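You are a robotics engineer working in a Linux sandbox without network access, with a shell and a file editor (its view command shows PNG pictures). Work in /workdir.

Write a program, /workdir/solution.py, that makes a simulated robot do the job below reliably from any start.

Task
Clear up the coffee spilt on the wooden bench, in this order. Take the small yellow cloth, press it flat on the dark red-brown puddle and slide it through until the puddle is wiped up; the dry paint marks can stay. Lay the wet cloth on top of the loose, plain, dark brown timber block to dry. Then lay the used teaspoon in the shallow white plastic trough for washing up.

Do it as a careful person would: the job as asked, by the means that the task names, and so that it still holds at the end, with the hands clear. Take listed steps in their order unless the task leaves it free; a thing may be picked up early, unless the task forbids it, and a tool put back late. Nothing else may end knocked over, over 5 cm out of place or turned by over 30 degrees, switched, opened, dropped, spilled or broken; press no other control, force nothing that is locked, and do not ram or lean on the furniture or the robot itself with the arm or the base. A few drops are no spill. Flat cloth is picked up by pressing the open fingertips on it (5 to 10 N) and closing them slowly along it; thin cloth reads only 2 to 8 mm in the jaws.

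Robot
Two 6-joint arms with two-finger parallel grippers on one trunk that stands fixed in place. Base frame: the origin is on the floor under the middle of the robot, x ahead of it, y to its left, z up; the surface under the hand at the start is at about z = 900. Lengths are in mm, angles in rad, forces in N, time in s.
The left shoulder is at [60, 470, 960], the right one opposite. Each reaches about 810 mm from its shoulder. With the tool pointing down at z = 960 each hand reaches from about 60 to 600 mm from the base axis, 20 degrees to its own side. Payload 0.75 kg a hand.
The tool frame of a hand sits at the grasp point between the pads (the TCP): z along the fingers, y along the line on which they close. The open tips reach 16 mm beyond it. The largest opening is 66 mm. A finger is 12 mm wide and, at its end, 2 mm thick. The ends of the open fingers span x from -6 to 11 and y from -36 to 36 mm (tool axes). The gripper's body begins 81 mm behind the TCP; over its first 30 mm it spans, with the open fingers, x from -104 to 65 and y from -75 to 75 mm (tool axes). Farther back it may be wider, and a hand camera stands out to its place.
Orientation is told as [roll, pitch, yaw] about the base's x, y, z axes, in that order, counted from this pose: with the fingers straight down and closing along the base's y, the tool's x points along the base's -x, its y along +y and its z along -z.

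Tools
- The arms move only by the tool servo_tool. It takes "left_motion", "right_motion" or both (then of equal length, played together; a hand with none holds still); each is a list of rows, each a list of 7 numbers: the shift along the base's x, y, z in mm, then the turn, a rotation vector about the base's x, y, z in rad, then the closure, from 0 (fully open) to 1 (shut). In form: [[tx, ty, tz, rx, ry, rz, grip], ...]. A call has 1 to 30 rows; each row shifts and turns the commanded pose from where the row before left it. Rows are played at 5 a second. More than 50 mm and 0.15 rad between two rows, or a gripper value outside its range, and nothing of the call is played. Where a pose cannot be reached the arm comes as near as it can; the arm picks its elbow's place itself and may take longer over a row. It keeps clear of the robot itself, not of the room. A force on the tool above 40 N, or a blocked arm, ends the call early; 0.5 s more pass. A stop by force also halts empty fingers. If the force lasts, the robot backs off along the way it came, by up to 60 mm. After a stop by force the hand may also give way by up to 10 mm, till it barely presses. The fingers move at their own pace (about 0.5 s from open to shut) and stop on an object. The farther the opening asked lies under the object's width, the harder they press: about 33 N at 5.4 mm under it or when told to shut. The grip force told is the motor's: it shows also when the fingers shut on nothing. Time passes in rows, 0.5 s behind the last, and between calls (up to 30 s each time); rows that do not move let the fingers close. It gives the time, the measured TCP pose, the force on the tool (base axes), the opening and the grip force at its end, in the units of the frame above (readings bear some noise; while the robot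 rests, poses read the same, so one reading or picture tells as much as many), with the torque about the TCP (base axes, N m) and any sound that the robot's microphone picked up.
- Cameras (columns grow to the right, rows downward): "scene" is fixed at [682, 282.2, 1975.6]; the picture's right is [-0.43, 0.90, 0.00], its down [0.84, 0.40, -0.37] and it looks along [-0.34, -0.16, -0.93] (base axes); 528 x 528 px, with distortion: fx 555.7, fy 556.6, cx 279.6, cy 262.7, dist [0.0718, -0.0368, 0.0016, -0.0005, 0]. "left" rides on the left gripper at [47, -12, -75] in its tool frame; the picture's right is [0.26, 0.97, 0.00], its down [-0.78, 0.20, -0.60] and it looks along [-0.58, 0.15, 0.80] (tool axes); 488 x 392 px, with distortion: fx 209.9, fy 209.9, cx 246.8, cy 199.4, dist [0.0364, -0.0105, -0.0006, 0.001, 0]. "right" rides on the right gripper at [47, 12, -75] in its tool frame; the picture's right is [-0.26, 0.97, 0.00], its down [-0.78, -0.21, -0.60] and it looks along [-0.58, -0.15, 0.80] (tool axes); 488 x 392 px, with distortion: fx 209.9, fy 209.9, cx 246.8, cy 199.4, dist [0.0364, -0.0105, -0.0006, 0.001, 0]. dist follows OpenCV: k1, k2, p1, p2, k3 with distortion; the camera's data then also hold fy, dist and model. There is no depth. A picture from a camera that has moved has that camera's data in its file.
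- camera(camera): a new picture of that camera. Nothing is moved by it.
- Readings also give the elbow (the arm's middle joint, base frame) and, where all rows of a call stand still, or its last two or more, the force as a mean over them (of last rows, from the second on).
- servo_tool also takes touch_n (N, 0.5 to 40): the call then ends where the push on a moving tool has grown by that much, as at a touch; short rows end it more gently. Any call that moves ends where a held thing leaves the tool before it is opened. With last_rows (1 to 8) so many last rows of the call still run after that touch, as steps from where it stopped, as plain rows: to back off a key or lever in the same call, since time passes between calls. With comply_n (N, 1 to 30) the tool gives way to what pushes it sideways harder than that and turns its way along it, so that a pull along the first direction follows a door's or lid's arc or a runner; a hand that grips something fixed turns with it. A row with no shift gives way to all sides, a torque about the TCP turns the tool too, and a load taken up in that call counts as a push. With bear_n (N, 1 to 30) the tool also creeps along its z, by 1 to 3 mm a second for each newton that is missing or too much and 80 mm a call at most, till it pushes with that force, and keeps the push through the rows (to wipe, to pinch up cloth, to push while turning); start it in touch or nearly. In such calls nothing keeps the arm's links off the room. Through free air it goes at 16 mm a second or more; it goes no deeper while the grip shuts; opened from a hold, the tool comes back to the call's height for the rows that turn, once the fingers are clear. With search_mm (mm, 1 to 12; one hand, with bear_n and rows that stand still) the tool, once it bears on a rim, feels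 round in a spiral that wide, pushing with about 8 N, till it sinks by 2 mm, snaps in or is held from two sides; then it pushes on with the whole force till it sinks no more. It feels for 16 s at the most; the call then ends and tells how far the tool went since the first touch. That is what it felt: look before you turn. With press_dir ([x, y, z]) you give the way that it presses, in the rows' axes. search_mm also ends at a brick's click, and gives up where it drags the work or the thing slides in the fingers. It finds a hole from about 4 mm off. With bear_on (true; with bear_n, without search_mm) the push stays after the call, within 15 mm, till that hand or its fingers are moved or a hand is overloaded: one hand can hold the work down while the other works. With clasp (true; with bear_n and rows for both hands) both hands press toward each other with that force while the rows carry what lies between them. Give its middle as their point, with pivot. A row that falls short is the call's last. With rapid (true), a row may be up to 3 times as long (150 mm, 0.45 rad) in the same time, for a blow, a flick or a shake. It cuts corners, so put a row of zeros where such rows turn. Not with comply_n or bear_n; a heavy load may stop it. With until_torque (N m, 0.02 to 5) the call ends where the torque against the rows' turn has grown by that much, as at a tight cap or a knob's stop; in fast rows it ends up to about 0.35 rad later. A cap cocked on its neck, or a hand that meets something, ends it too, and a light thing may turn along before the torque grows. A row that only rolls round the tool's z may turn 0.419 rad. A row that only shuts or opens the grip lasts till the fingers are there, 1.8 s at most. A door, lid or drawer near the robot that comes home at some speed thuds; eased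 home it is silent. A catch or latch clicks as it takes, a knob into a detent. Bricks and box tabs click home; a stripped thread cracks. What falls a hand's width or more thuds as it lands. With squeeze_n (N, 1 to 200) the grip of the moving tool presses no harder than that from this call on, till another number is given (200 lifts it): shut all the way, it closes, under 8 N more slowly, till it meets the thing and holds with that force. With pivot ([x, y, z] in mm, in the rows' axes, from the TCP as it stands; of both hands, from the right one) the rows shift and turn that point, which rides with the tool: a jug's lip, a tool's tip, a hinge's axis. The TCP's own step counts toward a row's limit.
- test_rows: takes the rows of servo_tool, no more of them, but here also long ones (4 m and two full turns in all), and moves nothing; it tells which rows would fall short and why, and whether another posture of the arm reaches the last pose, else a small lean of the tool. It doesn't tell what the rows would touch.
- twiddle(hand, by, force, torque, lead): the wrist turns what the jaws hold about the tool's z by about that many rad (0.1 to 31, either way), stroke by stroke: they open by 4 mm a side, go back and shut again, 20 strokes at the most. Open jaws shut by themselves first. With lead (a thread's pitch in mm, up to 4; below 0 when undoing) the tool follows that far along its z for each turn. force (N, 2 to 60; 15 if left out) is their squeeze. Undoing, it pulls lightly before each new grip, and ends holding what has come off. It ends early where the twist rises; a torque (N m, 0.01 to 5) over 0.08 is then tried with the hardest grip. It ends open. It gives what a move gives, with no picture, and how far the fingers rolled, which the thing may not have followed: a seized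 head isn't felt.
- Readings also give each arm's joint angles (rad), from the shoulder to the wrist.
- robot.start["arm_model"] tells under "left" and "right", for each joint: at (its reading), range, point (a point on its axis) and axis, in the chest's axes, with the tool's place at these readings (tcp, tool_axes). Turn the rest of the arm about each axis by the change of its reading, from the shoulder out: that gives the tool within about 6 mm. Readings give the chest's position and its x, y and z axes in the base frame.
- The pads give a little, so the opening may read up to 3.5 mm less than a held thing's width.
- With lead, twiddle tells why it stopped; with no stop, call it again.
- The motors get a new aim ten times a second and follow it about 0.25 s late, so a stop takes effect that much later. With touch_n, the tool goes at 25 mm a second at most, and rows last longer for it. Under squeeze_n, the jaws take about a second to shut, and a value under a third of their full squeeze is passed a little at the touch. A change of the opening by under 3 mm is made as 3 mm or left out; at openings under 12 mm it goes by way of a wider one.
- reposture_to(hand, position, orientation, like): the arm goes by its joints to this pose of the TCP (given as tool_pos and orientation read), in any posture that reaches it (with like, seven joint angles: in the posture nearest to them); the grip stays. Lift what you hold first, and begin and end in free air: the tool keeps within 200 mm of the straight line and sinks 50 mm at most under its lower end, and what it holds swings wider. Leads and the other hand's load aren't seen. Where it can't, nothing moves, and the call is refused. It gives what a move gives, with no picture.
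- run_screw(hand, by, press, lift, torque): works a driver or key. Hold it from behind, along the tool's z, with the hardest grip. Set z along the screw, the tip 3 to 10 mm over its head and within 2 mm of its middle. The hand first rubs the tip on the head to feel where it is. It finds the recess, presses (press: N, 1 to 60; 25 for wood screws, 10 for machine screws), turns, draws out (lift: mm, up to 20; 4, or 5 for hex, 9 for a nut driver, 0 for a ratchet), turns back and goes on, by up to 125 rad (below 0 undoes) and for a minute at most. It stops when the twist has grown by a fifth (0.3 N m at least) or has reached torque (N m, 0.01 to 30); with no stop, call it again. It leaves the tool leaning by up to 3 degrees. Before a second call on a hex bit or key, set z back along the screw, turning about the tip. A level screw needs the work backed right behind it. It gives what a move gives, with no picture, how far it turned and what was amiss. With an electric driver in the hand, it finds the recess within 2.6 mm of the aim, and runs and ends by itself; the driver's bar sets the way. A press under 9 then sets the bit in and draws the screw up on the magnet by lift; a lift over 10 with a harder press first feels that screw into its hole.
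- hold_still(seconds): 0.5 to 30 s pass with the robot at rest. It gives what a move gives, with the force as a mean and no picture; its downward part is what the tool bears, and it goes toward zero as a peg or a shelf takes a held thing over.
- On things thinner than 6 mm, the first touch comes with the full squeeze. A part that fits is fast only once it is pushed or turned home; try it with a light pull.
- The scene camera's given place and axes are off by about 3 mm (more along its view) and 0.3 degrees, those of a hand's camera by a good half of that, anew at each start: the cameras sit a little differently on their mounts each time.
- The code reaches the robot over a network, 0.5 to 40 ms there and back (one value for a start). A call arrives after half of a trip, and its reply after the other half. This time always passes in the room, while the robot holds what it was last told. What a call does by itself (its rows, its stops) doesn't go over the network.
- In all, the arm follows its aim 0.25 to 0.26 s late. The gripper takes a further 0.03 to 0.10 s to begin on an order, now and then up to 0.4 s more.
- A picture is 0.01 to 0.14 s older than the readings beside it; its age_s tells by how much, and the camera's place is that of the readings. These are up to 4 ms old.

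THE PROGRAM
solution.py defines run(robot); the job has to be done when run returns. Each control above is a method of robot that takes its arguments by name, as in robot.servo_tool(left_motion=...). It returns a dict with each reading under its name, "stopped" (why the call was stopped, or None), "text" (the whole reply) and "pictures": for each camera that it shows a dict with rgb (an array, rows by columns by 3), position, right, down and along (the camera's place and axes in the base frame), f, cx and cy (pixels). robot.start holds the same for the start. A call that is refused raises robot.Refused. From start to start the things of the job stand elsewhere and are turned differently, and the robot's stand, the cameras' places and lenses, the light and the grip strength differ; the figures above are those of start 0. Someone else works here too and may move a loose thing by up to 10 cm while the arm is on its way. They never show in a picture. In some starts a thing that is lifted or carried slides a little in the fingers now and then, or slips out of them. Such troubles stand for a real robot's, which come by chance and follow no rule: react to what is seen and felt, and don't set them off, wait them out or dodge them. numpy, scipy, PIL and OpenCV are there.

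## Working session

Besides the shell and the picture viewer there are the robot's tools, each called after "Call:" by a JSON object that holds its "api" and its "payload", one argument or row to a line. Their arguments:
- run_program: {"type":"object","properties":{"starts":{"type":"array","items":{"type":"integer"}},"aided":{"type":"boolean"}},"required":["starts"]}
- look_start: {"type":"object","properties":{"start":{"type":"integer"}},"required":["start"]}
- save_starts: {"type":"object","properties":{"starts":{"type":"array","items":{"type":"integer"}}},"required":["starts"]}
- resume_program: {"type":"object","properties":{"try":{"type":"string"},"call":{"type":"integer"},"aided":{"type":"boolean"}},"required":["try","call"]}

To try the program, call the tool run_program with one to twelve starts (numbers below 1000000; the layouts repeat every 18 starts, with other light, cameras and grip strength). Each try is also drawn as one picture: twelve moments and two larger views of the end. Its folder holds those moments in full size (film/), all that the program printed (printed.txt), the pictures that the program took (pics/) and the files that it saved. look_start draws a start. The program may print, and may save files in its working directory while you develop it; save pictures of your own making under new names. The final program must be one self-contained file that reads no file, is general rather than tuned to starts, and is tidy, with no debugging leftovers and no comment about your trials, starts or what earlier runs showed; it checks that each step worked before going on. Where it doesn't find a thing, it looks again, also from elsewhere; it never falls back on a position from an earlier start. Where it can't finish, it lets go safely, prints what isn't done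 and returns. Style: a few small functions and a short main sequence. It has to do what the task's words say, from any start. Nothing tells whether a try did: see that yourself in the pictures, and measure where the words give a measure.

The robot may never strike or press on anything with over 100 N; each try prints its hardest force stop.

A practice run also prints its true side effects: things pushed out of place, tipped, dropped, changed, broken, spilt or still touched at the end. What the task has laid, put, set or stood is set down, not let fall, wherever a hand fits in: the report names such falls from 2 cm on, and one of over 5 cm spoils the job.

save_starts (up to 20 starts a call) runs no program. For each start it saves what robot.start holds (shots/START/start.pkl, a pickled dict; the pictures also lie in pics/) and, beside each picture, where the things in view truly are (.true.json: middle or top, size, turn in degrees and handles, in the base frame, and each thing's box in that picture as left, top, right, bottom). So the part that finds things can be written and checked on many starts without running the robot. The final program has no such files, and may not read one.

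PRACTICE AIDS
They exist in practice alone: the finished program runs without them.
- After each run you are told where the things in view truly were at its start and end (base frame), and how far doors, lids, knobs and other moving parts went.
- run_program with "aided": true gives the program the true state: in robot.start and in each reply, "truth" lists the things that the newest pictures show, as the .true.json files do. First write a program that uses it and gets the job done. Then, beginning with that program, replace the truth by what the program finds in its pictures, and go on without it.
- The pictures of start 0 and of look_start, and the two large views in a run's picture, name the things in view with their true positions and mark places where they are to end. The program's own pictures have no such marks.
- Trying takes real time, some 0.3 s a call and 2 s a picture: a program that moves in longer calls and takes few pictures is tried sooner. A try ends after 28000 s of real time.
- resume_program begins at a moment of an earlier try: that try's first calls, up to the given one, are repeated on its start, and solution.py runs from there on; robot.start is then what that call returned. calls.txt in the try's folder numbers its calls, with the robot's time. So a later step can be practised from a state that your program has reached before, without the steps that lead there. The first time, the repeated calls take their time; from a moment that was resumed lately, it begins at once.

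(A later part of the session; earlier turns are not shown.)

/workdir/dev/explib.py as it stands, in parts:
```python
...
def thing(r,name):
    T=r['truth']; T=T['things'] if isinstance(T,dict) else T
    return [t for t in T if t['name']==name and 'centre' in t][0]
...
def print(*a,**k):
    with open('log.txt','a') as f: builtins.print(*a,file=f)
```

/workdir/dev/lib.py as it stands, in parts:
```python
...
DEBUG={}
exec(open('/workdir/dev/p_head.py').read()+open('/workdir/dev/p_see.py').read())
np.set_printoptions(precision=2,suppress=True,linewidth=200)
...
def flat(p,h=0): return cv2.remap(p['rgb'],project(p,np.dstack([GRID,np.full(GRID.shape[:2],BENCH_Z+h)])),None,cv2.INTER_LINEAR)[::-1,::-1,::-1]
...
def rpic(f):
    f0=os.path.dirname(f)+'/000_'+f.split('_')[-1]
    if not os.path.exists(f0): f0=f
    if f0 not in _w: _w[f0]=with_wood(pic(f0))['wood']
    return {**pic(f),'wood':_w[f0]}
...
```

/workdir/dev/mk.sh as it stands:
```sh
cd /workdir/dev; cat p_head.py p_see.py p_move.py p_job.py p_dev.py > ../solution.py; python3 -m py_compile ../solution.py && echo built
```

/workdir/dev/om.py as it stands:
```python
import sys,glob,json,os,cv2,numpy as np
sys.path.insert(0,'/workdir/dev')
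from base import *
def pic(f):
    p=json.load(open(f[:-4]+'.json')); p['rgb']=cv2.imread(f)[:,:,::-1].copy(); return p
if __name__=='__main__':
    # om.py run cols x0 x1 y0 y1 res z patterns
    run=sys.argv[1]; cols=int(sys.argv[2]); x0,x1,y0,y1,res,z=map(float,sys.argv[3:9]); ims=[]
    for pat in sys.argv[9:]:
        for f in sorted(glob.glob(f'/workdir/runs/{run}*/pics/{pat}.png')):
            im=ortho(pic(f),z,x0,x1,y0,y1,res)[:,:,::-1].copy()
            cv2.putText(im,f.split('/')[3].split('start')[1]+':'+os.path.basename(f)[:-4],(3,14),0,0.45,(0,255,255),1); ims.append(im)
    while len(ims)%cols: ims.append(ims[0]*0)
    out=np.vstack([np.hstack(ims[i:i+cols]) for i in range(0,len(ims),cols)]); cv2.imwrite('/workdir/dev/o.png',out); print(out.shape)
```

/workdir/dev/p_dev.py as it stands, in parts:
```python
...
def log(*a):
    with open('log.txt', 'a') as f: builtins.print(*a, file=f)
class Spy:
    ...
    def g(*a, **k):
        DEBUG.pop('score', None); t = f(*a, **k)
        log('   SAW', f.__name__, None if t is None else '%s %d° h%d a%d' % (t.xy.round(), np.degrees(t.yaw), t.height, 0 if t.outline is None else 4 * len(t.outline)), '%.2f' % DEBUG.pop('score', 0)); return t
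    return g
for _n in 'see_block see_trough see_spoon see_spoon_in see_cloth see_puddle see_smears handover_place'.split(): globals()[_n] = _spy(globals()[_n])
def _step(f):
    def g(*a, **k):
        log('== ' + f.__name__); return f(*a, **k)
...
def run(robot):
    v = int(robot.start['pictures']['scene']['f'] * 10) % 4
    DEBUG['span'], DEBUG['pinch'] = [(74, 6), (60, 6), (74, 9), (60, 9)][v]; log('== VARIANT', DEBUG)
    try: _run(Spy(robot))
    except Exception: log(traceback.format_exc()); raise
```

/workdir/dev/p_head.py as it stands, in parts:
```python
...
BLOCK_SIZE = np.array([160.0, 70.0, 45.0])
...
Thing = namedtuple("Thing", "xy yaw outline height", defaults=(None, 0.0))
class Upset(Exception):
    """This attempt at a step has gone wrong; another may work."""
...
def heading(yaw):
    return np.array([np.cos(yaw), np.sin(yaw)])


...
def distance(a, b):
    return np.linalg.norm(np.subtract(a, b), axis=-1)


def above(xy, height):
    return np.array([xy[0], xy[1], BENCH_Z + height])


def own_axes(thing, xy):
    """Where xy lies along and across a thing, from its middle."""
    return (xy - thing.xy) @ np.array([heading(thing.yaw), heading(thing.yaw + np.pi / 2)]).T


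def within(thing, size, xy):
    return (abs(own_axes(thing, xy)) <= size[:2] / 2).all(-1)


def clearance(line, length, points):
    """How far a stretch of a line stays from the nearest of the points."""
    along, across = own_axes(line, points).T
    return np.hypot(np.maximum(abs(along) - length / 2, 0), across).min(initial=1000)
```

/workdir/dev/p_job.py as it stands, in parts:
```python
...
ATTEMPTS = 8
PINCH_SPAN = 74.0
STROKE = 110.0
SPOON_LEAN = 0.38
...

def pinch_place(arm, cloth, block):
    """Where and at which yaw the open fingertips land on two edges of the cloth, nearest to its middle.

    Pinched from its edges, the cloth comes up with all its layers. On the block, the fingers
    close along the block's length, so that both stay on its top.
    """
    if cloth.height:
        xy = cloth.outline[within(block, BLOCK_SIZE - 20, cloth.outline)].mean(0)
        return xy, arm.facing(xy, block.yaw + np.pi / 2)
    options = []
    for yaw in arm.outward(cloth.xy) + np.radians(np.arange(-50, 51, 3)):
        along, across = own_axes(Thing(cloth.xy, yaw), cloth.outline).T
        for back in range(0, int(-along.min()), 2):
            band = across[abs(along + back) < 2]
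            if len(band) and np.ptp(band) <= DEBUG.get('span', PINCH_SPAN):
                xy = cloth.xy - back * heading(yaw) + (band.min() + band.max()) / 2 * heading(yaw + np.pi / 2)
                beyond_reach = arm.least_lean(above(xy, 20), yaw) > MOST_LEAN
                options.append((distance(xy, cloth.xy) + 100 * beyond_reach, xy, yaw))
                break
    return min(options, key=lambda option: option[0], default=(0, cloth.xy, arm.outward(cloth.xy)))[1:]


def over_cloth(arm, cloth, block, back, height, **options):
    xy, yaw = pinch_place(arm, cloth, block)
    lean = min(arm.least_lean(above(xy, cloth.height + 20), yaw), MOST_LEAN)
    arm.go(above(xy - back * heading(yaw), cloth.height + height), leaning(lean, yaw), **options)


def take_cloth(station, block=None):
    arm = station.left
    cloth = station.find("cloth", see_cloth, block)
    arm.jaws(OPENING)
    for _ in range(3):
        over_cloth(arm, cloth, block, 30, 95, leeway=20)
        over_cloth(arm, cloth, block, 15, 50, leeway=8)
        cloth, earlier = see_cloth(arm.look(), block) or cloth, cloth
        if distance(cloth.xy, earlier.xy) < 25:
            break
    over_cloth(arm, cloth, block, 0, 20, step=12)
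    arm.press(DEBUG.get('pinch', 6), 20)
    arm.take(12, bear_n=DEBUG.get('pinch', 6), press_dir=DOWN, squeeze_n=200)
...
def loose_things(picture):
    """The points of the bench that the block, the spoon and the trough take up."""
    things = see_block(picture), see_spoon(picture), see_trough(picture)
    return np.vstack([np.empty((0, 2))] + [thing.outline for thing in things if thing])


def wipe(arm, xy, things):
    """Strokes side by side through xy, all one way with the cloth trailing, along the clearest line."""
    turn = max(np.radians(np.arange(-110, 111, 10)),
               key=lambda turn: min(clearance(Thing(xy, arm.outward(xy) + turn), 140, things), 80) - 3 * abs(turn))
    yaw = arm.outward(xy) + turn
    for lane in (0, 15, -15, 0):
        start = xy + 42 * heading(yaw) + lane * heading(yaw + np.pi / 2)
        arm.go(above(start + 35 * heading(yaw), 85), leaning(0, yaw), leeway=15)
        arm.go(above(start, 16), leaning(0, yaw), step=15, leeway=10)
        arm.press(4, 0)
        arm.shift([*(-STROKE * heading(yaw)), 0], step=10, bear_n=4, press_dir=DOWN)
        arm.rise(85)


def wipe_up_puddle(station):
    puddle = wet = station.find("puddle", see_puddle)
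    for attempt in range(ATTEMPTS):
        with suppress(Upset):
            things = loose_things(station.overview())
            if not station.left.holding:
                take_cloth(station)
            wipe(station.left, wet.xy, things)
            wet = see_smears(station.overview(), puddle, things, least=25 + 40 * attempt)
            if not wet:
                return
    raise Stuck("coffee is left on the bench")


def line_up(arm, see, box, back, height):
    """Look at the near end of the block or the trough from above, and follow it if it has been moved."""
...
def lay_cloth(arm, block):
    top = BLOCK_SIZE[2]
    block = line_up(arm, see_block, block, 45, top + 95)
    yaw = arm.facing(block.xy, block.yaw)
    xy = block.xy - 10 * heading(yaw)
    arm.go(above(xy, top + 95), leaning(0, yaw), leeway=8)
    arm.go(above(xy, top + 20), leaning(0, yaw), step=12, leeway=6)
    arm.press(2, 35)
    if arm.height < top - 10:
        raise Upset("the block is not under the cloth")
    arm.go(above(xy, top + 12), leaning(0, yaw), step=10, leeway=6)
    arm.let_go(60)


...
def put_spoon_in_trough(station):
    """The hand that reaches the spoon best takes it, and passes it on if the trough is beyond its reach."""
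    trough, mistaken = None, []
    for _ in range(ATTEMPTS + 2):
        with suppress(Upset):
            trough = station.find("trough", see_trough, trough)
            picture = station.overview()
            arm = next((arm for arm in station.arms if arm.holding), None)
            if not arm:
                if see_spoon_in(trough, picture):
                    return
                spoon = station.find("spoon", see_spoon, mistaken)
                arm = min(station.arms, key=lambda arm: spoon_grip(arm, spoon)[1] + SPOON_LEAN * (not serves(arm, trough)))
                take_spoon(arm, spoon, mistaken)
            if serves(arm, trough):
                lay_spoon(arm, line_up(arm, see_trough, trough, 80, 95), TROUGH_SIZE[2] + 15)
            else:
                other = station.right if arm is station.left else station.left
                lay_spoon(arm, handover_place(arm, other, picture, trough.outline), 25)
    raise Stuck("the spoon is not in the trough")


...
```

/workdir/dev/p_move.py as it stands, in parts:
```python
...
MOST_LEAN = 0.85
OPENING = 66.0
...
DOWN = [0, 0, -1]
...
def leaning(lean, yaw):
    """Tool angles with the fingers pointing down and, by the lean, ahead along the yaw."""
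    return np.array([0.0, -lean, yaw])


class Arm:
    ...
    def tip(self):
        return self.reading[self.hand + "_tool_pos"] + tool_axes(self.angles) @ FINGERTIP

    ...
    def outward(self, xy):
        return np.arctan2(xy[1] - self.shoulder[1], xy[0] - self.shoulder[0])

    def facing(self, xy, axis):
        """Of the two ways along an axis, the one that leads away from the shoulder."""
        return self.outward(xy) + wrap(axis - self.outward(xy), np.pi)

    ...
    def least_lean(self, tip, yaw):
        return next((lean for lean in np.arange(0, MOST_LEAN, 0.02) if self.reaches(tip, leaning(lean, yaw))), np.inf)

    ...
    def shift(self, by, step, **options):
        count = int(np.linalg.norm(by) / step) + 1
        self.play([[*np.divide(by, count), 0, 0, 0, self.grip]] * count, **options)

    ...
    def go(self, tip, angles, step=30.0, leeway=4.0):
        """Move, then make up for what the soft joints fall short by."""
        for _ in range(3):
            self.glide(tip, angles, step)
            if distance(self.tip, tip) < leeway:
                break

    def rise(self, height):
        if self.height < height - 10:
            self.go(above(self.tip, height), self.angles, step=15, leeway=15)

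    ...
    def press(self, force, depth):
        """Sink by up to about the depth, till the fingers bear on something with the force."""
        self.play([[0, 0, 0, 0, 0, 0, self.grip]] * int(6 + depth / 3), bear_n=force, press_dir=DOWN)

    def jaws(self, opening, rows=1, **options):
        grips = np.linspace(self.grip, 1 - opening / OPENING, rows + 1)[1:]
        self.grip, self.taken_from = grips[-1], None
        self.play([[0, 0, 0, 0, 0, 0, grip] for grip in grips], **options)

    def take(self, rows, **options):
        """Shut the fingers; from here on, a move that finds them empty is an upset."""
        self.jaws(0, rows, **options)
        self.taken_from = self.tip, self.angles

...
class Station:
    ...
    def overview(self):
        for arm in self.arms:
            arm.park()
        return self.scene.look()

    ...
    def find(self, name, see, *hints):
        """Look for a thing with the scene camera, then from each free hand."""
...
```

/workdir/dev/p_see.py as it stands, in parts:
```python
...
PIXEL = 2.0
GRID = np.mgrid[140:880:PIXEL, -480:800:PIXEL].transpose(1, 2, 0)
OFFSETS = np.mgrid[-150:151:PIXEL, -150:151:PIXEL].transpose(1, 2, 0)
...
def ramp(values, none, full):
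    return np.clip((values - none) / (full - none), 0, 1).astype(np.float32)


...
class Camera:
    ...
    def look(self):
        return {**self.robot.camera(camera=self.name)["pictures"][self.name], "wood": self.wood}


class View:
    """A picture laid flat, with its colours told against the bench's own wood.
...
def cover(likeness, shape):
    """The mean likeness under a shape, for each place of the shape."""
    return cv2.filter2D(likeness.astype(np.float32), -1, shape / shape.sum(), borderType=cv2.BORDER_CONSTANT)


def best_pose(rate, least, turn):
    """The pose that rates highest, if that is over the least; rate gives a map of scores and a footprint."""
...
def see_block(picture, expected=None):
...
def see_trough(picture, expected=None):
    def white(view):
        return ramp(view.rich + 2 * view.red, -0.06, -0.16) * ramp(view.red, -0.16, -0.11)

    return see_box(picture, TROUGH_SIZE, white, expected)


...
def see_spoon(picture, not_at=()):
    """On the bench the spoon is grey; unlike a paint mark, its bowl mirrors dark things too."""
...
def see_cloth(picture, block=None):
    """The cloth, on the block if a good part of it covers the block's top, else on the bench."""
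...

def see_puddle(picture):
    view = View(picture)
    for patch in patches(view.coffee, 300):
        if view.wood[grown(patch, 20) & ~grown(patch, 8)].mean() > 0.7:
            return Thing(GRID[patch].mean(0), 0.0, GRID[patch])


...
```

View /workdir/dev/m.png

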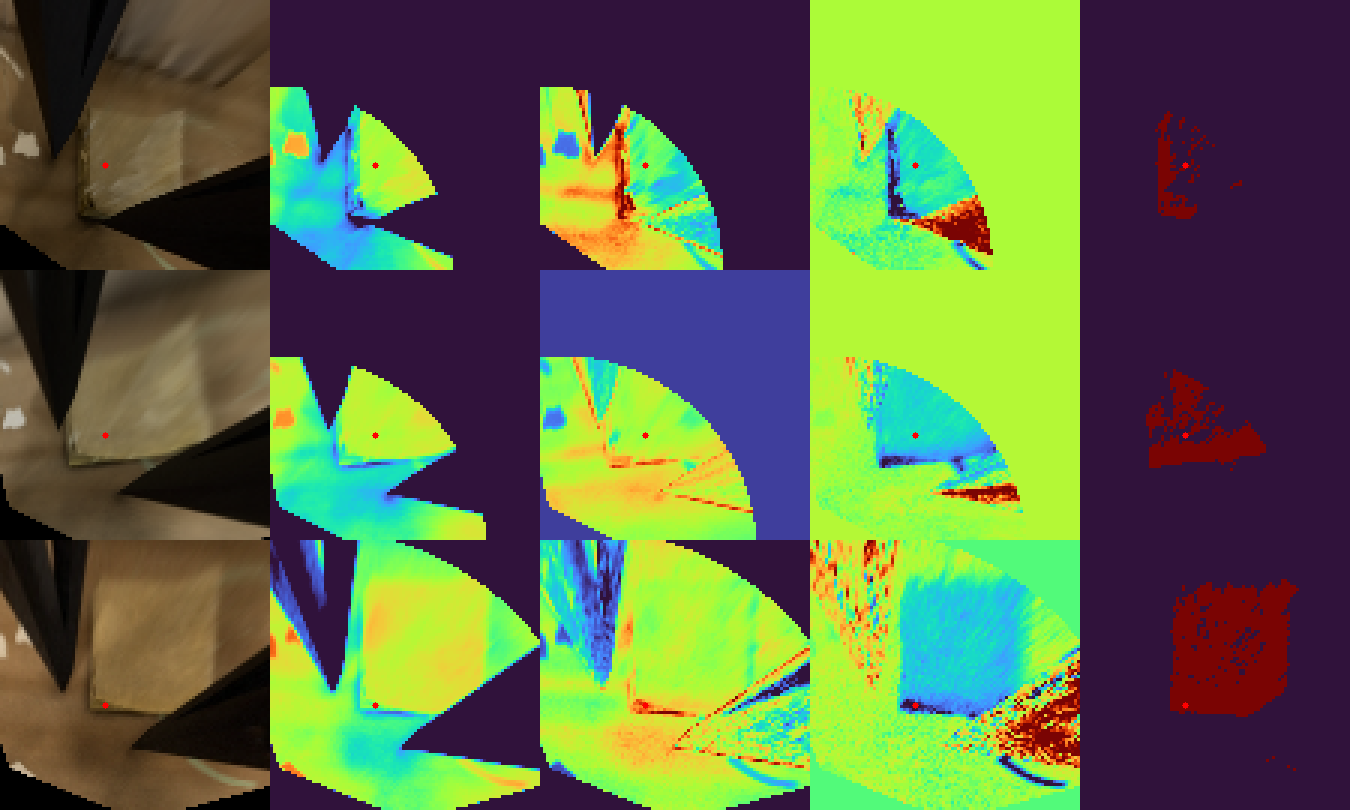

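```bash
cd /workdir/dev; python3 - <<'E'
s=open('p_see.py').read()
s=s.replace('''def see_puddle(picture):''','''def see_cloth_close(picture, cloth, height):
    """Fit the cloth's known outline to the part of it that shows between the fingers."""
    view = View(picture, height)
    evidence = (2 * ramp(view.red, -0.02, -0.06) - 1) * (view.light > -1.1) * view.seen
    footprint = np.zeros(OFFSETS.shape[:2], bool)
    cells = np.clip((cloth.outline - cloth.xy - OFFSETS[0, 0]) / PIXEL, 0, len(OFFSETS) - 1).astype(int)
    footprint[tuple(cells.T)] = True
    score = cover(evidence, footprint) - distance(GRID, cloth.xy) / 1000
    seen = best_pose(lambda *_: (score, footprint), DEBUG.get('least', 0.05), 0.01)
    return seen and seen._replace(height=cloth.height)


def see_puddle(picture):''')
open('p_see.py','w').write(s)
E
cat > tc3.py <<'E'
from lib import *
import re
ims=[]
for s in (1,4,9):
    d=f'/workdir/runs/013_start{s}'; L=open(d+'/log.txt').read()
    m=re.search(r'-> \[ *(\d+) +(\d+) +(\d+)\] \[ *(-?\d+) +(-?\d+) +(-?\d+)\].*bear_n=6',L); tip=np.array(list(map(float,m.groups()[:3]))); yaw=np.radians(float(m.group(6))); pitch=np.radians(float(m.group(5)))
    fs=[f for f in sorted(glob.glob(d+'/pics/*.png')) if '000_' not in f]
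    c0=see_cloth(rpic(fs[0])); p=rpic(fs[2]); h=tip[2]-900+8*np.sin(pitch)+1
    c=see_cloth_close(p,c0,h); print(s,h,c0.xy,c.xy,own_axes(Thing(c0.xy,yaw),c.xy),DEBUG['score'])
    im=flat(p,h).copy(); mk=np.zeros(GRID.shape[:2],np.uint8); ij=((c.outline-GRID[0,0])/2).astype(int); mk[tuple(ij.T)]=1; mk=mk[::-1,::-1]
    i=((tip[:2]-GRID[0,0])/2).astype(int); r,cc=GRID.shape[0]-1-i[0],GRID.shape[1]-1-i[1]
    im=cv2.resize(im[r-55:r+35,cc-35:cc+55],(360,360)); mk=cv2.resize(mk[r-55:r+35,cc-35:cc+55].copy(),(360,360),interpolation=0)
    cv2.drawContours(im,cv2.findContours(mk,0,1)[0],-1,(0,255,0),1); cv2.circle(im,(140,220),3,(0,0,255),-1); ims.append(im)
cv2.imwrite('m.png',np.hstack(ims))
E
python3 tc3.py
```

```text
1 -7.65685424949238 [723.66 164.67] [716. 170.] [-8.82 -3.06] 0.24402127277115165
4 5.442733036328022 [715.02 123.28] [720. 132.] [-2.64  9.69] 0.5028558063151959
9 0.5264567722340248 [711.29 173.88] [722. 166.] [13.28  0.62] 0.8886288897530609
```

View /workdir/dev/m.png

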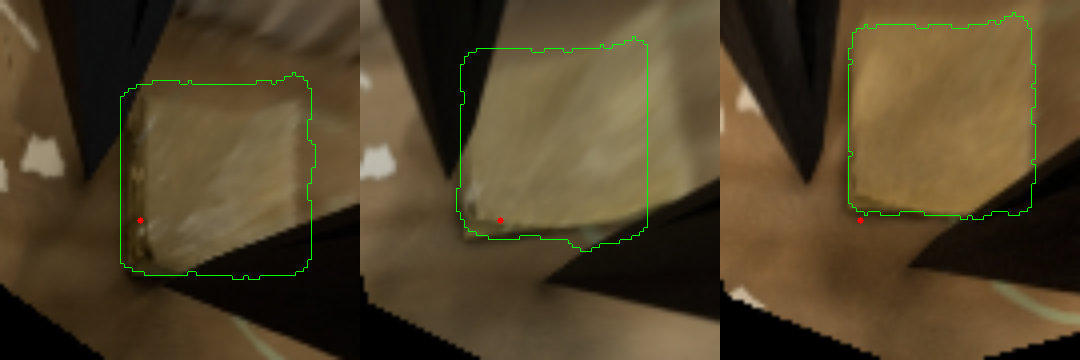

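```bash
cd /workdir/dev; for s in 2 5 8; do echo "--- $s"; sed -n '/== lay_cloth/,$p' ../runs/012_start$s/log.txt | cut -c1-150 | head -22; grep "TRUE block" ../runs/012_start$s/log.txt | tail -1; done
```

```text
--- 2
== lay_cloth
48 l t84 15 d [   5 -188  -24] -> [ 336  513 1038] [ -2   0 -59] F [14  2  7] w 3.4 g 24.7 
49 PIC 7 left ['look', 'line_up', 'lay_cloth']
      TRUE cloth [347, 493, 1013] 1063.0 0.13 spread 40 low 976
   SAW see_block [356. 470.] 119° h0 a11204 0.57
50 l t86 2 d [ 14 -35   2] -> [ 345  478 1040] [  0   0 -61] F [-8  1 -7] w 3.4 g 24.8 
51 l t88 7 d [  6   1 -75] -> [355 477 973] [  1  -1 -60] F [ 2 -1  8] w 3.4 g 25.2 
52 l t89 1 d [-3  2 -8] -> [353 478 965] [  0   0 -60] F [ 2 -1  5] w 3.4 g 24.8 
53 l t93 17 d [0 0 0] -> [351 479 952] [  0   0 -60] F [2 0 9] w 3.4 g 25.0 bear_n=2 
54 l t93 1 d [0 0 5] -> [350 479 952] [  0   0 -60] F [-1 -1 -1] w 3.4 g 24.8 
55 l t95 6 d [0 0 0] -> [350 479 952] [ -1   0 -60] F [-1  0 -1] w 60.0 g 0.1 
56 l t97 6 d [ 0  0 80] -> [ 350  479 1022] [ -2   1 -60] F [  1   0 -10] w 60.0 g 0.1 
57 l t100 15 d [-23 221  98] -> [ 328  693 1128] [ 2  0 39] F [-12 -10 -14] w 60.0 g 0.0 
58 PIC 8 scene ['overview', 'pictures', 'find']
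      TRUE cloth [356, 453, 954] 972.0 0.17 spread 33 low 945
   SAW see_block [356. 468.] 119° h0 a11204 0.48
59 PIC 9 scene ['overview', 'pictures', 'find']
   SAW see_cloth [352. 447.] 0° h45 a5972 0.00
60 PIC 10 scene ['overview', 'pictures', 'find']
   SAW see_trough [328. -92.] 168° h0 a33748 0.60
61 PIC 11 scene ['overview', 'put_spoon_in_trough', 'run']
   SAW see_spoon_in [236. -56.] 264° h0 a1616 0.48
      TRUE block [356, 473, 922] 120.0 0 
--- 5
== lay_cloth
49 l t96 12 d [  87 -324  -26] -> [ 413  378 1037] [  0   0 -31] F [-13   4  -7] w 4.4 g 8.1 
50 PIC 7 left ['look', 'line_up', 'lay_cloth']
      TRUE cloth [433, 366, 1016] 1070.0 0.12 spread 24 low 988
   SAW see_block [456. 356.] 148° h0 a11228 0.67
51 l t99 2 d [ 35 -17   3] -> [ 448  359 1040] [  0   0 -32] F [-14   5  -8] w 4.4 g 8.3 
52 l t100 7 d [  0   2 -75] -> [449 359 968] [  0   0 -32] F [ 2 -1  7] w 4.4 g 8.4 
53 l t104 17 d [0 0 0] -> [449 359 954] [  0   0 -32] F [ 2 -1  7] w 4.4 g 8.7 bear_n=2 
54 l t105 1 d [-1  2  2] -> [449 360 954] [  0   0 -32] F [-1  0  3] w 4.4 g 8.2 
55 l t112 6 d [0 0 0] -> [448 361 953] [  0   0 -32] F [-6  2 -1] w 60.0 g 0.1 
56 l t114 6 d [ 0  0 80] -> [ 449  361 1019] [ -1   2 -32] F [ 0  0 -8] w 60.3 g 0.1 
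57 l t117 13 d [-122  338  101] -> [ 327  695 1131] [ 1 -2 40] F [-10  -8 -11] w 60.3 g 0.0 
58 PIC 8 scene ['overview', 'pictures', 'find']
      TRUE cloth [469, 348, 954] 972.0 0.18 spread 56 low 942
   SAW see_block [452. 348.] 148° h0 a11228 0.68
59 PIC 9 scene ['overview', 'pictures', 'find']
   SAW see_cloth [471. 342.] 0° h45 a5368 0.00
60 PIC 10 scene ['overview', 'pictures', 'find']
   SAW see_trough [ 356. -226.] 20° h0 a33748 0.71
61 PIC 11 scene ['overview', 'put_spoon_in_trough', 'run']
   SAW see_spoon_in [ 370. -164.] 16° h0 a1596 0.42
      TRUE block [451, 357, 922] 149.0 0 
--- 8
== lay_cloth
48 l t89 15 d [ -79 -416  -24] -> [ 246  284 1040] [ 1  0 21] F [-7  7 -5] w 3.1 g 32.5 
49 PIC 7 left ['look', 'line_up', 'lay_cloth']
      TRUE cloth [271, 288, 1015] 1060.0 0.14 spread 31 low 975
   SAW see_block [280. 284.] 20° h0 a11188 0.64
50 l t92 1 d [25 -3  0] -> [ 268  279 1040] [ 0  0 20] F [-8  6 -5] w 3.1 g 33.5 
51 l t94 7 d [  2   2 -75] -> [273 279 970] [-1  0 20] F [ 0 -2  6] w 3.1 g 33.2 
52 l t94 1 d [-2  2 -5] -> [271 281 965] [ 0  0 20] F [ 0 -2  7] w 3.1 g 33.3 
53 l t98 17 d [0 0 0] -> [272 281 954] [ 0  0 20] F [ 0 -2  6] w 3.1 g 33.4 bear_n=2 
54 l t99 1 d [-1  0  3] -> [269 282 954] [ 0  0 20] F [-4  6 -2] w 3.1 g 32.9 
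55 l t112 6 d [0 0 0] -> [268 282 954] [ 0  0 20] F [ 0 -2  0] w 60.1 g 0.0 
56 l t114 6 d [ 0  0 80] -> [ 270  281 1025] [ 2  1 20] F [ 2  0 -8] w 60.1 g 0.0 
57 l t117 15 d [ 57 415  95] -> [ 329  692 1127] [-2  0 40] F [ -9  -9 -11] w 60.1 g 0.1 
58 PIC 8 scene ['overview', 'pictures', 'find']
      TRUE cloth [298, 272, 955] 971.0 0.19 spread 36 low 945
   SAW see_block [292. 292.] 20° h0 a11188 0.45
59 PIC 9 scene ['overview', 'pictures', 'find']
   SAW see_cloth [302. 279.] 0° h45 a5192 0.00
60 PIC 10 scene ['overview', 'pictures', 'find']
   SAW see_trough [338. -70.] 84° h0 a33748 0.68
61 PIC 11 scene ['overview', 'put_spoon_in_trough', 'run']
   SAW see_spoon_in [290. -24.] 268° h0 a1588 0.45
      TRUE block [287, 285, 922] -161.0 0 
```

```bash
cd /workdir/dev; python3 - <<'E'
s=open('p_job.py').read()
a=s.index('def pinch_place'); b=s.index('def wipe(arm')
s=s[:a]+'''def pinch_place(arm, cloth, block):
    """Where and at which yaw the open fingertips land on two edges of the cloth, nearest to its middle.

    Pinched from its edges, the cloth comes up with all its layers. On the block, the fingers
    close along the block's length, so that both stay on its top.
    """
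    if cloth.height:
        xy = cloth.outline[within(block, BLOCK_SIZE - 20, cloth.outline)].mean(0)
        return Thing(xy, arm.facing(xy, block.yaw + np.pi / 2))
    options = []
    for yaw in arm.outward(cloth.xy) + np.radians(np.arange(-60, 61, 3)):
        along, across = own_axes(Thing(cloth.xy, yaw), cloth.outline).T
        for back in range(0, int(-along.min()), 2):
            band = across[abs(along + back) < 2]
            if len(band) and np.ptp(band) <= OPENING:
                xy = cloth.xy - back * heading(yaw) + (band.min() + band.max()) / 2 * heading(yaw + np.pi / 2)
                beyond_reach = arm.least_lean(above(xy, 20), yaw) > MOST_LEAN
                cramped = clearance(Thing(xy, yaw + np.pi / 2), 100, footprints(block)) < 15
                options.append((distance(xy, cloth.xy) + 100 * (beyond_reach + cramped), Thing(xy, yaw)))
                break
    return min(options, key=lambda option: option[0], default=(0, Thing(cloth.xy, arm.outward(cloth.xy))))[1]


def take_cloth(station, block):
    """Feel down onto the cloth, check in the hand's picture where the fingertips have landed, and pinch."""
    arm = station.left
    cloth = station.find("cloth", see_cloth, block)
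    xy, yaw, *_ = pinch_place(arm, cloth, block)
    lean = min(arm.least_lean(above(xy, cloth.height + 20), yaw), MOST_LEAN)
    angles, from_middle = leaning(lean, yaw), xy - cloth.xy
    arm.jaws(OPENING)
    arm.go(above(xy - 40 * heading(yaw), 110), angles, leeway=20)
    height = BLOCK_SIZE[2] + 20
    for _ in range(3):
        arm.go(above(cloth.xy + from_middle, height), angles, step=12)
        arm.press(6, height - cloth.height)
        cloth = see_cloth_close(arm.look(), cloth, arm.height - 8 * np.sin(lean))
        if not cloth or arm.height > cloth.height + 25:
            raise Upset("the fingers are not on the cloth")
        if distance(cloth.xy + from_middle, arm.tip[:2]) < 7:
            break
        height = arm.height + 22
        arm.rise(height)
    else:
        arm.press(6, 25)
    arm.take(12, bear_n=6, press_dir=DOWN, squeeze_n=200)
    arm.shift([*(-15 * heading(yaw)), 50], step=10)
    arm.go(above(arm.tip[:2] - 45 * heading(yaw), cloth.height + 100), angles, leeway=20)


'''+s[b:]
s=s.replace('PINCH_SPAN = 74.0\n','')
s=s.replace('''            things = loose_things(station.overview())
            if not station.left.holding:
                take_cloth(station)
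''','''            picture = station.overview()
            block = see_block(picture)
            things = footprints(block, see_spoon(picture), see_trough(picture))
            if not station.left.holding:
                take_cloth(station, block)
''')
s=s.replace('''    top = BLOCK_SIZE[2]
    block = line_up(arm, see_block, block, 45, top + 95)
    yaw = arm.facing(block.xy, block.yaw)
    xy = block.xy - 10 * heading(yaw)
    arm.go(above(xy, top + 95), leaning(0, yaw), leeway=8)
    arm.go(above(xy, top + 20), leaning(0, yaw), step=12, leeway=6)
''','''    """Lowered on a slant, the hanging cloth folds down along the block, not over its side."""
    top = BLOCK_SIZE[2]
    block = line_up(arm, see_block, block, 45, top + 110)
    yaw = arm.facing(block.xy, block.yaw)
    xy = block.xy - 26 * heading(yaw)
    arm.go(above(xy + 55 * heading(yaw), top + 135), leaning(0, yaw), leeway=15)
    arm.go(above(xy, top + 20), leaning(0, yaw), step=12, leeway=6)
''')
open('p_job.py','w').write(s)
s=open('p_head.py').read()
s=s.replace('''def clearance(''','''def footprints(*things):
    return np.vstack([np.empty((0, 2))] + [thing.outline for thing in things if thing])


def clearance(''')
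open('p_head.py','w').write(s)
s=open('p_dev.py').read()
s=s.replace("see_spoon_in see_cloth ","see_spoon_in see_cloth see_cloth_close ")
s=s.replace('''    v = int(robot.start['pictures']['scene']['f'] * 10) % 4
    DEBUG['span'], DEBUG['pinch'] = [(74, 6), (60, 6), (74, 9), (60, 9)][v]; log('== VARIANT', DEBUG)
''','')
open('p_dev.py','w').write(s)
E
sh mk.sh
cat > brief.sh <<'E'
# brief.sh run : steps, upsets and what was seen, in short
for d in /workdir/runs/$1*; do echo "--- $(basename $d) $(grep -oE ' t[0-9]+' $d/log.txt | tail -1)"; grep -E '==|!!|Error|squeeze_n|SAW see_(smears|spoon_in|cloth_close)' $d/log.txt | sed -E 's/.* w ([0-9.]+) g.*squeeze.*/w=\1/; s/ +SAW see_//; s/== //; s/ [0-9]+° h[0-9]+ a[0-9]+//' | cut -c1-90 | tr '\n' ';'; echo; done
E
```

```text
built
```

Call:
{"api": "run_program", "payload": {
  "starts": [1,5,8,10],
  "aided": true
}}

```text
start 1: the program ran to its end; ended at 316 s after 159 calls; force stops 0; side effects: none; picture: runs/014_start1/film.png
truly, at the start (base frame, mm): tack cloth middle [721.0, 171.0, 902.0], its own corners [[766.0, 214.0, 901.0], [762.0, 215.0, 902.0], [762.0, 213.0, 903.0], [765.0, 211.0, 904.0]], 28% lying open; dark timber offcut middle [273.0, 330.0, 922.0], turned -95.0 degrees; teaspoon middle [292.0, 136.0, 907.0], turned 105.0 degrees; paste trough top [366.0, -94.0, 904.0], turned -165.0 degrees; paste trough middle [366.0, -94.0, 925.0], turned -165.0 degrees; green cordless driver chuck middle [540.0, 24.0, 932.0], turned to 0.0 degrees (shut 0.0, open 360.0); green cordless driver middle [604.0, -78.0, 932.0], turned 90.0 degrees; green cordless driver trigger middle [595.0, -70.0, 932.0], slid to -0.0 (shut 0.0, open 9.0)
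truly, at the end (base frame, mm): tack cloth middle [267.0, 358.0, 952.0], its own corners [[321.0, 359.0, 945.0], [325.0, 367.0, 947.0], [324.0, 369.0, 949.0], [323.0, 353.0, 952.0]], 21% lying open; dark timber offcut middle [273.0, 330.0, 922.0], turned -95.0 degrees; teaspoon middle [375.0, -98.0, 911.0], turned 14.0 degrees; paste trough top [366.0, -95.0, 904.0], turned -165.0 degrees; cordless heat gun middle [579.0, 780.0, 932.0], turned 90.0 degrees; cordless heat gun trigger middle [570.0, 740.0, 932.0], slid to -0.0 (shut 0.0, open 9.0); paint tin lid middle [560.0, 985.0, 1010.0], turned -90.0 degrees; sage paint tin middle [560.0, 985.0, 953.0], turned -90.0 degrees; tool battery middle [702.0, 725.0, 932.0], turned 90.0 degrees; work glove middle [669.0, -881.0, 938.0]
truly, parts that move: green cordless driver chuck turns from 0 (shut) to 360 (open) degrees: 0 at the start, 0 to 0 on the way, 0 at the end; green cordless driver trigger slides from 0 (shut) to 9 (open) mm: -0 at the start, -0 to -0 on the way, -0 at the end; cordless heat gun trigger slides from 0 (shut) to 9 (open) mm: -0 at the start, -0 to -0 on the way, -0 at the end; left brass screw slides from 0 (shut) to 25 (open) mm: 0 at the start, 0 to 0 on the way, 0 at the end; second brass screw slides from 0 (shut) to 25 (open) mm: 0 at the start, 0 to 0 on the way, 0 at the end; third brass screw slides from 0 (shut) to 25 (open) mm: 0 at the start, 0 to 0 on the way, 0 at the end; battery release latch turns from 0 (shut) to 13 (open) degrees: -0 at the start, -0 to -0 on the way, -0 at the end

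start 5: the program ran to its end; ended at 167 s after 88 calls; force stops 0; side effects: none; picture: runs/014_start5/film.png
truly, at the start (base frame, mm): tack cloth middle [721.0, 122.0, 902.0], its own corners [[766.0, 164.0, 901.0], [762.0, 166.0, 902.0], [762.0, 163.0, 903.0], [765.0, 162.0, 904.0]], 28% lying open; dark timber offcut middle [451.0, 357.0, 922.0], turned 149.0 degrees; teaspoon middle [388.0, -11.0, 907.0], turned 171.0 degrees; paste trough top [359.0, -217.0, 904.0], turned 18.0 degrees; paste trough middle [359.0, -217.0, 925.0], turned 18.0 degrees; green cordless driver chuck middle [540.0, -25.0, 932.0], turned to 0.0 degrees (shut 0.0, open 360.0); green cordless driver middle [604.0, -128.0, 932.0], turned 90.0 degrees; green cordless driver trigger middle [595.0, -120.0, 932.0], slid to -0.0 (shut 0.0, open 9.0)
truly, at the end (base frame, mm): tack cloth middle [455.0, 352.0, 956.0], its own corners [[452.0, 364.0, 945.0], [460.0, 365.0, 945.0], [452.0, 378.0, 946.0], [468.0, 371.0, 945.0]], 18% lying open; dark timber offcut middle [451.0, 357.0, 922.0], turned 149.0 degrees; teaspoon middle [353.0, -223.0, 911.0], turned -159.0 degrees; paste trough top [359.0, -217.0, 904.0], turned 18.0 degrees; cordless heat gun middle [579.0, 730.0, 932.0], turned 90.0 degrees; tool battery middle [701.0, 675.0, 932.0], turned 90.0 degrees
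truly, parts that move: green cordless driver chuck turns from 0 (shut) to 360 (open) degrees: 0 at the start, 0 to 0 on the way, 0 at the end; green cordless driver trigger slides from 0 (shut) to 9 (open) mm: -0 at the start, -0 to -0 on the way, -0 at the end; left brass screw slides from 0 (shut) to 25 (open) mm: 0 at the start, 0 to 0 on the way, 0 at the end; second brass screw slides from 0 (shut) to 25 (open) mm: 0 at the start, 0 to 0 on the way, 0 at the end; third brass screw slides from 0 (shut) to 25 (open) mm: 0 at the start, 0 to 0 on the way, 0 at the end; rusty screw slides from 0 (shut) to 25 (open) mm: 25 at the start, 25 to 25 on the way, 25 at the end; battery release latch turns from 0 (shut) to 13 (open) degrees: -0 at the start, -0 to -0 on the way, -0 at the end; green cordless driver direction switch turns from -12 (shut) to 12 (open) degrees: -12 at the start, -12 to -12 on the way, -12 at the end

start 8: the program ran to its end; ended at 318 s after 141 calls; force stops 0; side effects: none; picture: runs/014_start8/film.png
truly, at the start (base frame, mm): tack cloth middle [721.0, 121.0, 902.0], its own corners [[766.0, 164.0, 901.0], [762.0, 165.0, 902.0], [762.0, 163.0, 903.0], [765.0, 161.0, 904.0]], 28% lying open; dark timber offcut middle [287.0, 285.0, 922.0], turned -161.0 degrees; teaspoon middle [275.0, 83.0, 907.0], turned -11.0 degrees; paste trough top [348.0, -79.0, 904.0], turned 84.0 degrees; paste trough middle [348.0, -79.0, 925.0], turned 84.0 degrees; green cordless driver chuck middle [540.0, -26.0, 932.0], turned to 0.0 degrees (shut 0.0, open 360.0); green cordless driver middle [604.0, -128.0, 932.0], turned 90.0 degrees; green cordless driver trigger middle [595.0, -120.0, 932.0], slid to -0.0 (shut 0.0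, open 9.0)
truly, at the end (base frame, mm): tack cloth middle [287.0, 272.0, 955.0], its own corners [[263.0, 285.0, 946.0], [269.0, 287.0, 946.0], [270.0, 300.0, 945.0], [271.0, 321.0, 948.0]], 19% lying open; dark timber offcut middle [287.0, 285.0, 922.0], turned -161.0 degrees; teaspoon middle [237.0, 34.0, 907.0], turned -93.0 degrees; paste trough top [348.0, -79.0, 904.0], turned 84.0 degrees
truly, parts that move: green cordless driver chuck turns from 0 (shut) to 360 (open) degrees: 0 at the start, 0 to 0 on the way, 0 at the end; green cordless driver trigger slides from 0 (shut) to 9 (open) mm: -0 at the start, -0 to -0 on the way, -0 at the end; left brass screw slides from 0 (shut) to 25 (open) mm: 0 at the start, 0 to 0 on the way, 0 at the end; second brass screw slides from 0 (shut) to 25 (open) mm: 0 at the start, 0 to 0 on the way, 0 at the end; third brass screw slides from 0 (shut) to 25 (open) mm: 0 at the start, 0 to 0 on the way, 0 at the end; battery release latch turns from 0 (shut) to 13 (open) degrees: -0 at the start, -0 to -0 on the way, -0 at the end; cordless heat gun trigger slides from 0 (shut) to 9 (open) mm: -0 at the start, -0 to -0 on the way, -0 at the end
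Stopped, as the spoon is nowhere to be seen. Not done: laying the spoon in the trough

start 10: the program ran to its end; ended at 346 s after 172 calls; force stops 0; side effects: none; picture: runs/014_start10/film.png
truly, at the start (base frame, mm): tack cloth middle [721.0, 121.0, 902.0], its own corners [[766.0, 164.0, 901.0], [762.0, 165.0, 902.0], [762.0, 163.0, 903.0], [765.0, 161.0, 904.0]], 28% lying open; dark timber offcut middle [498.0, 351.0, 922.0], turned 90.0 degrees; teaspoon middle [269.0, 110.0, 907.0], turned -26.0 degrees; paste trough top [288.0, -193.0, 904.0], turned 80.0 degrees; paste trough middle [288.0, -193.0, 925.0], turned 80.0 degrees; green cordless driver chuck middle [540.0, -26.0, 932.0], turned to 0.0 degrees (shut 0.0, open 360.0); green cordless driver middle [604.0, -128.0, 932.0], turned 90.0 degrees; green cordless driver trigger middle [595.0, -120.0, 932.0], slid to -0.0 (shut 0.0, open 9.0)
truly, at the end (base frame, mm): tack cloth middle [500.0, 354.0, 954.0], its own corners [[493.0, 354.0, 945.0], [499.0, 359.0, 947.0], [509.0, 361.0, 946.0], [515.0, 353.0, 945.0]], 18% lying open; dark timber offcut middle [498.0, 351.0, 922.0], turned 90.0 degrees; teaspoon middle [264.0, -202.0, 911.0], turned -124.0 degrees; paste trough top [288.0, -193.0, 904.0], turned 80.0 degrees
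truly, parts that move: green cordless driver chuck turns from 0 (shut) to 360 (open) degrees: 0 at the start, 0 to 0 on the way, 0 at the end; green cordless driver trigger slides from 0 (shut) to 9 (open) mm: -0 at the start, -0 to -0 on the way, -0 at the end; left brass screw slides from 0 (shut) to 25 (open) mm: 0 at the start, 0 to 0 on the way, 0 at the end; second brass screw slides from 0 (shut) to 25 (open) mm: 0 at the start, 0 to 0 on the way, 0 at the end; third brass screw slides from 0 (shut) to 25 (open) mm: 0 at the start, 0 to 0 on the way, 0 at the end; battery release latch turns from 0 (shut) to 13 (open) degrees: -0 at the start, -0 to -0 on the way, -0 at the end; battery release latch turns from 0 (shut) to 13 (open) degrees: -0 at the start, -0 to -0 on the way, -0 at the end; battery release latch turns from 0 (shut) to 13 (open) degrees: -0 at the start, -0 to -0 on the way, -0 at the end
```

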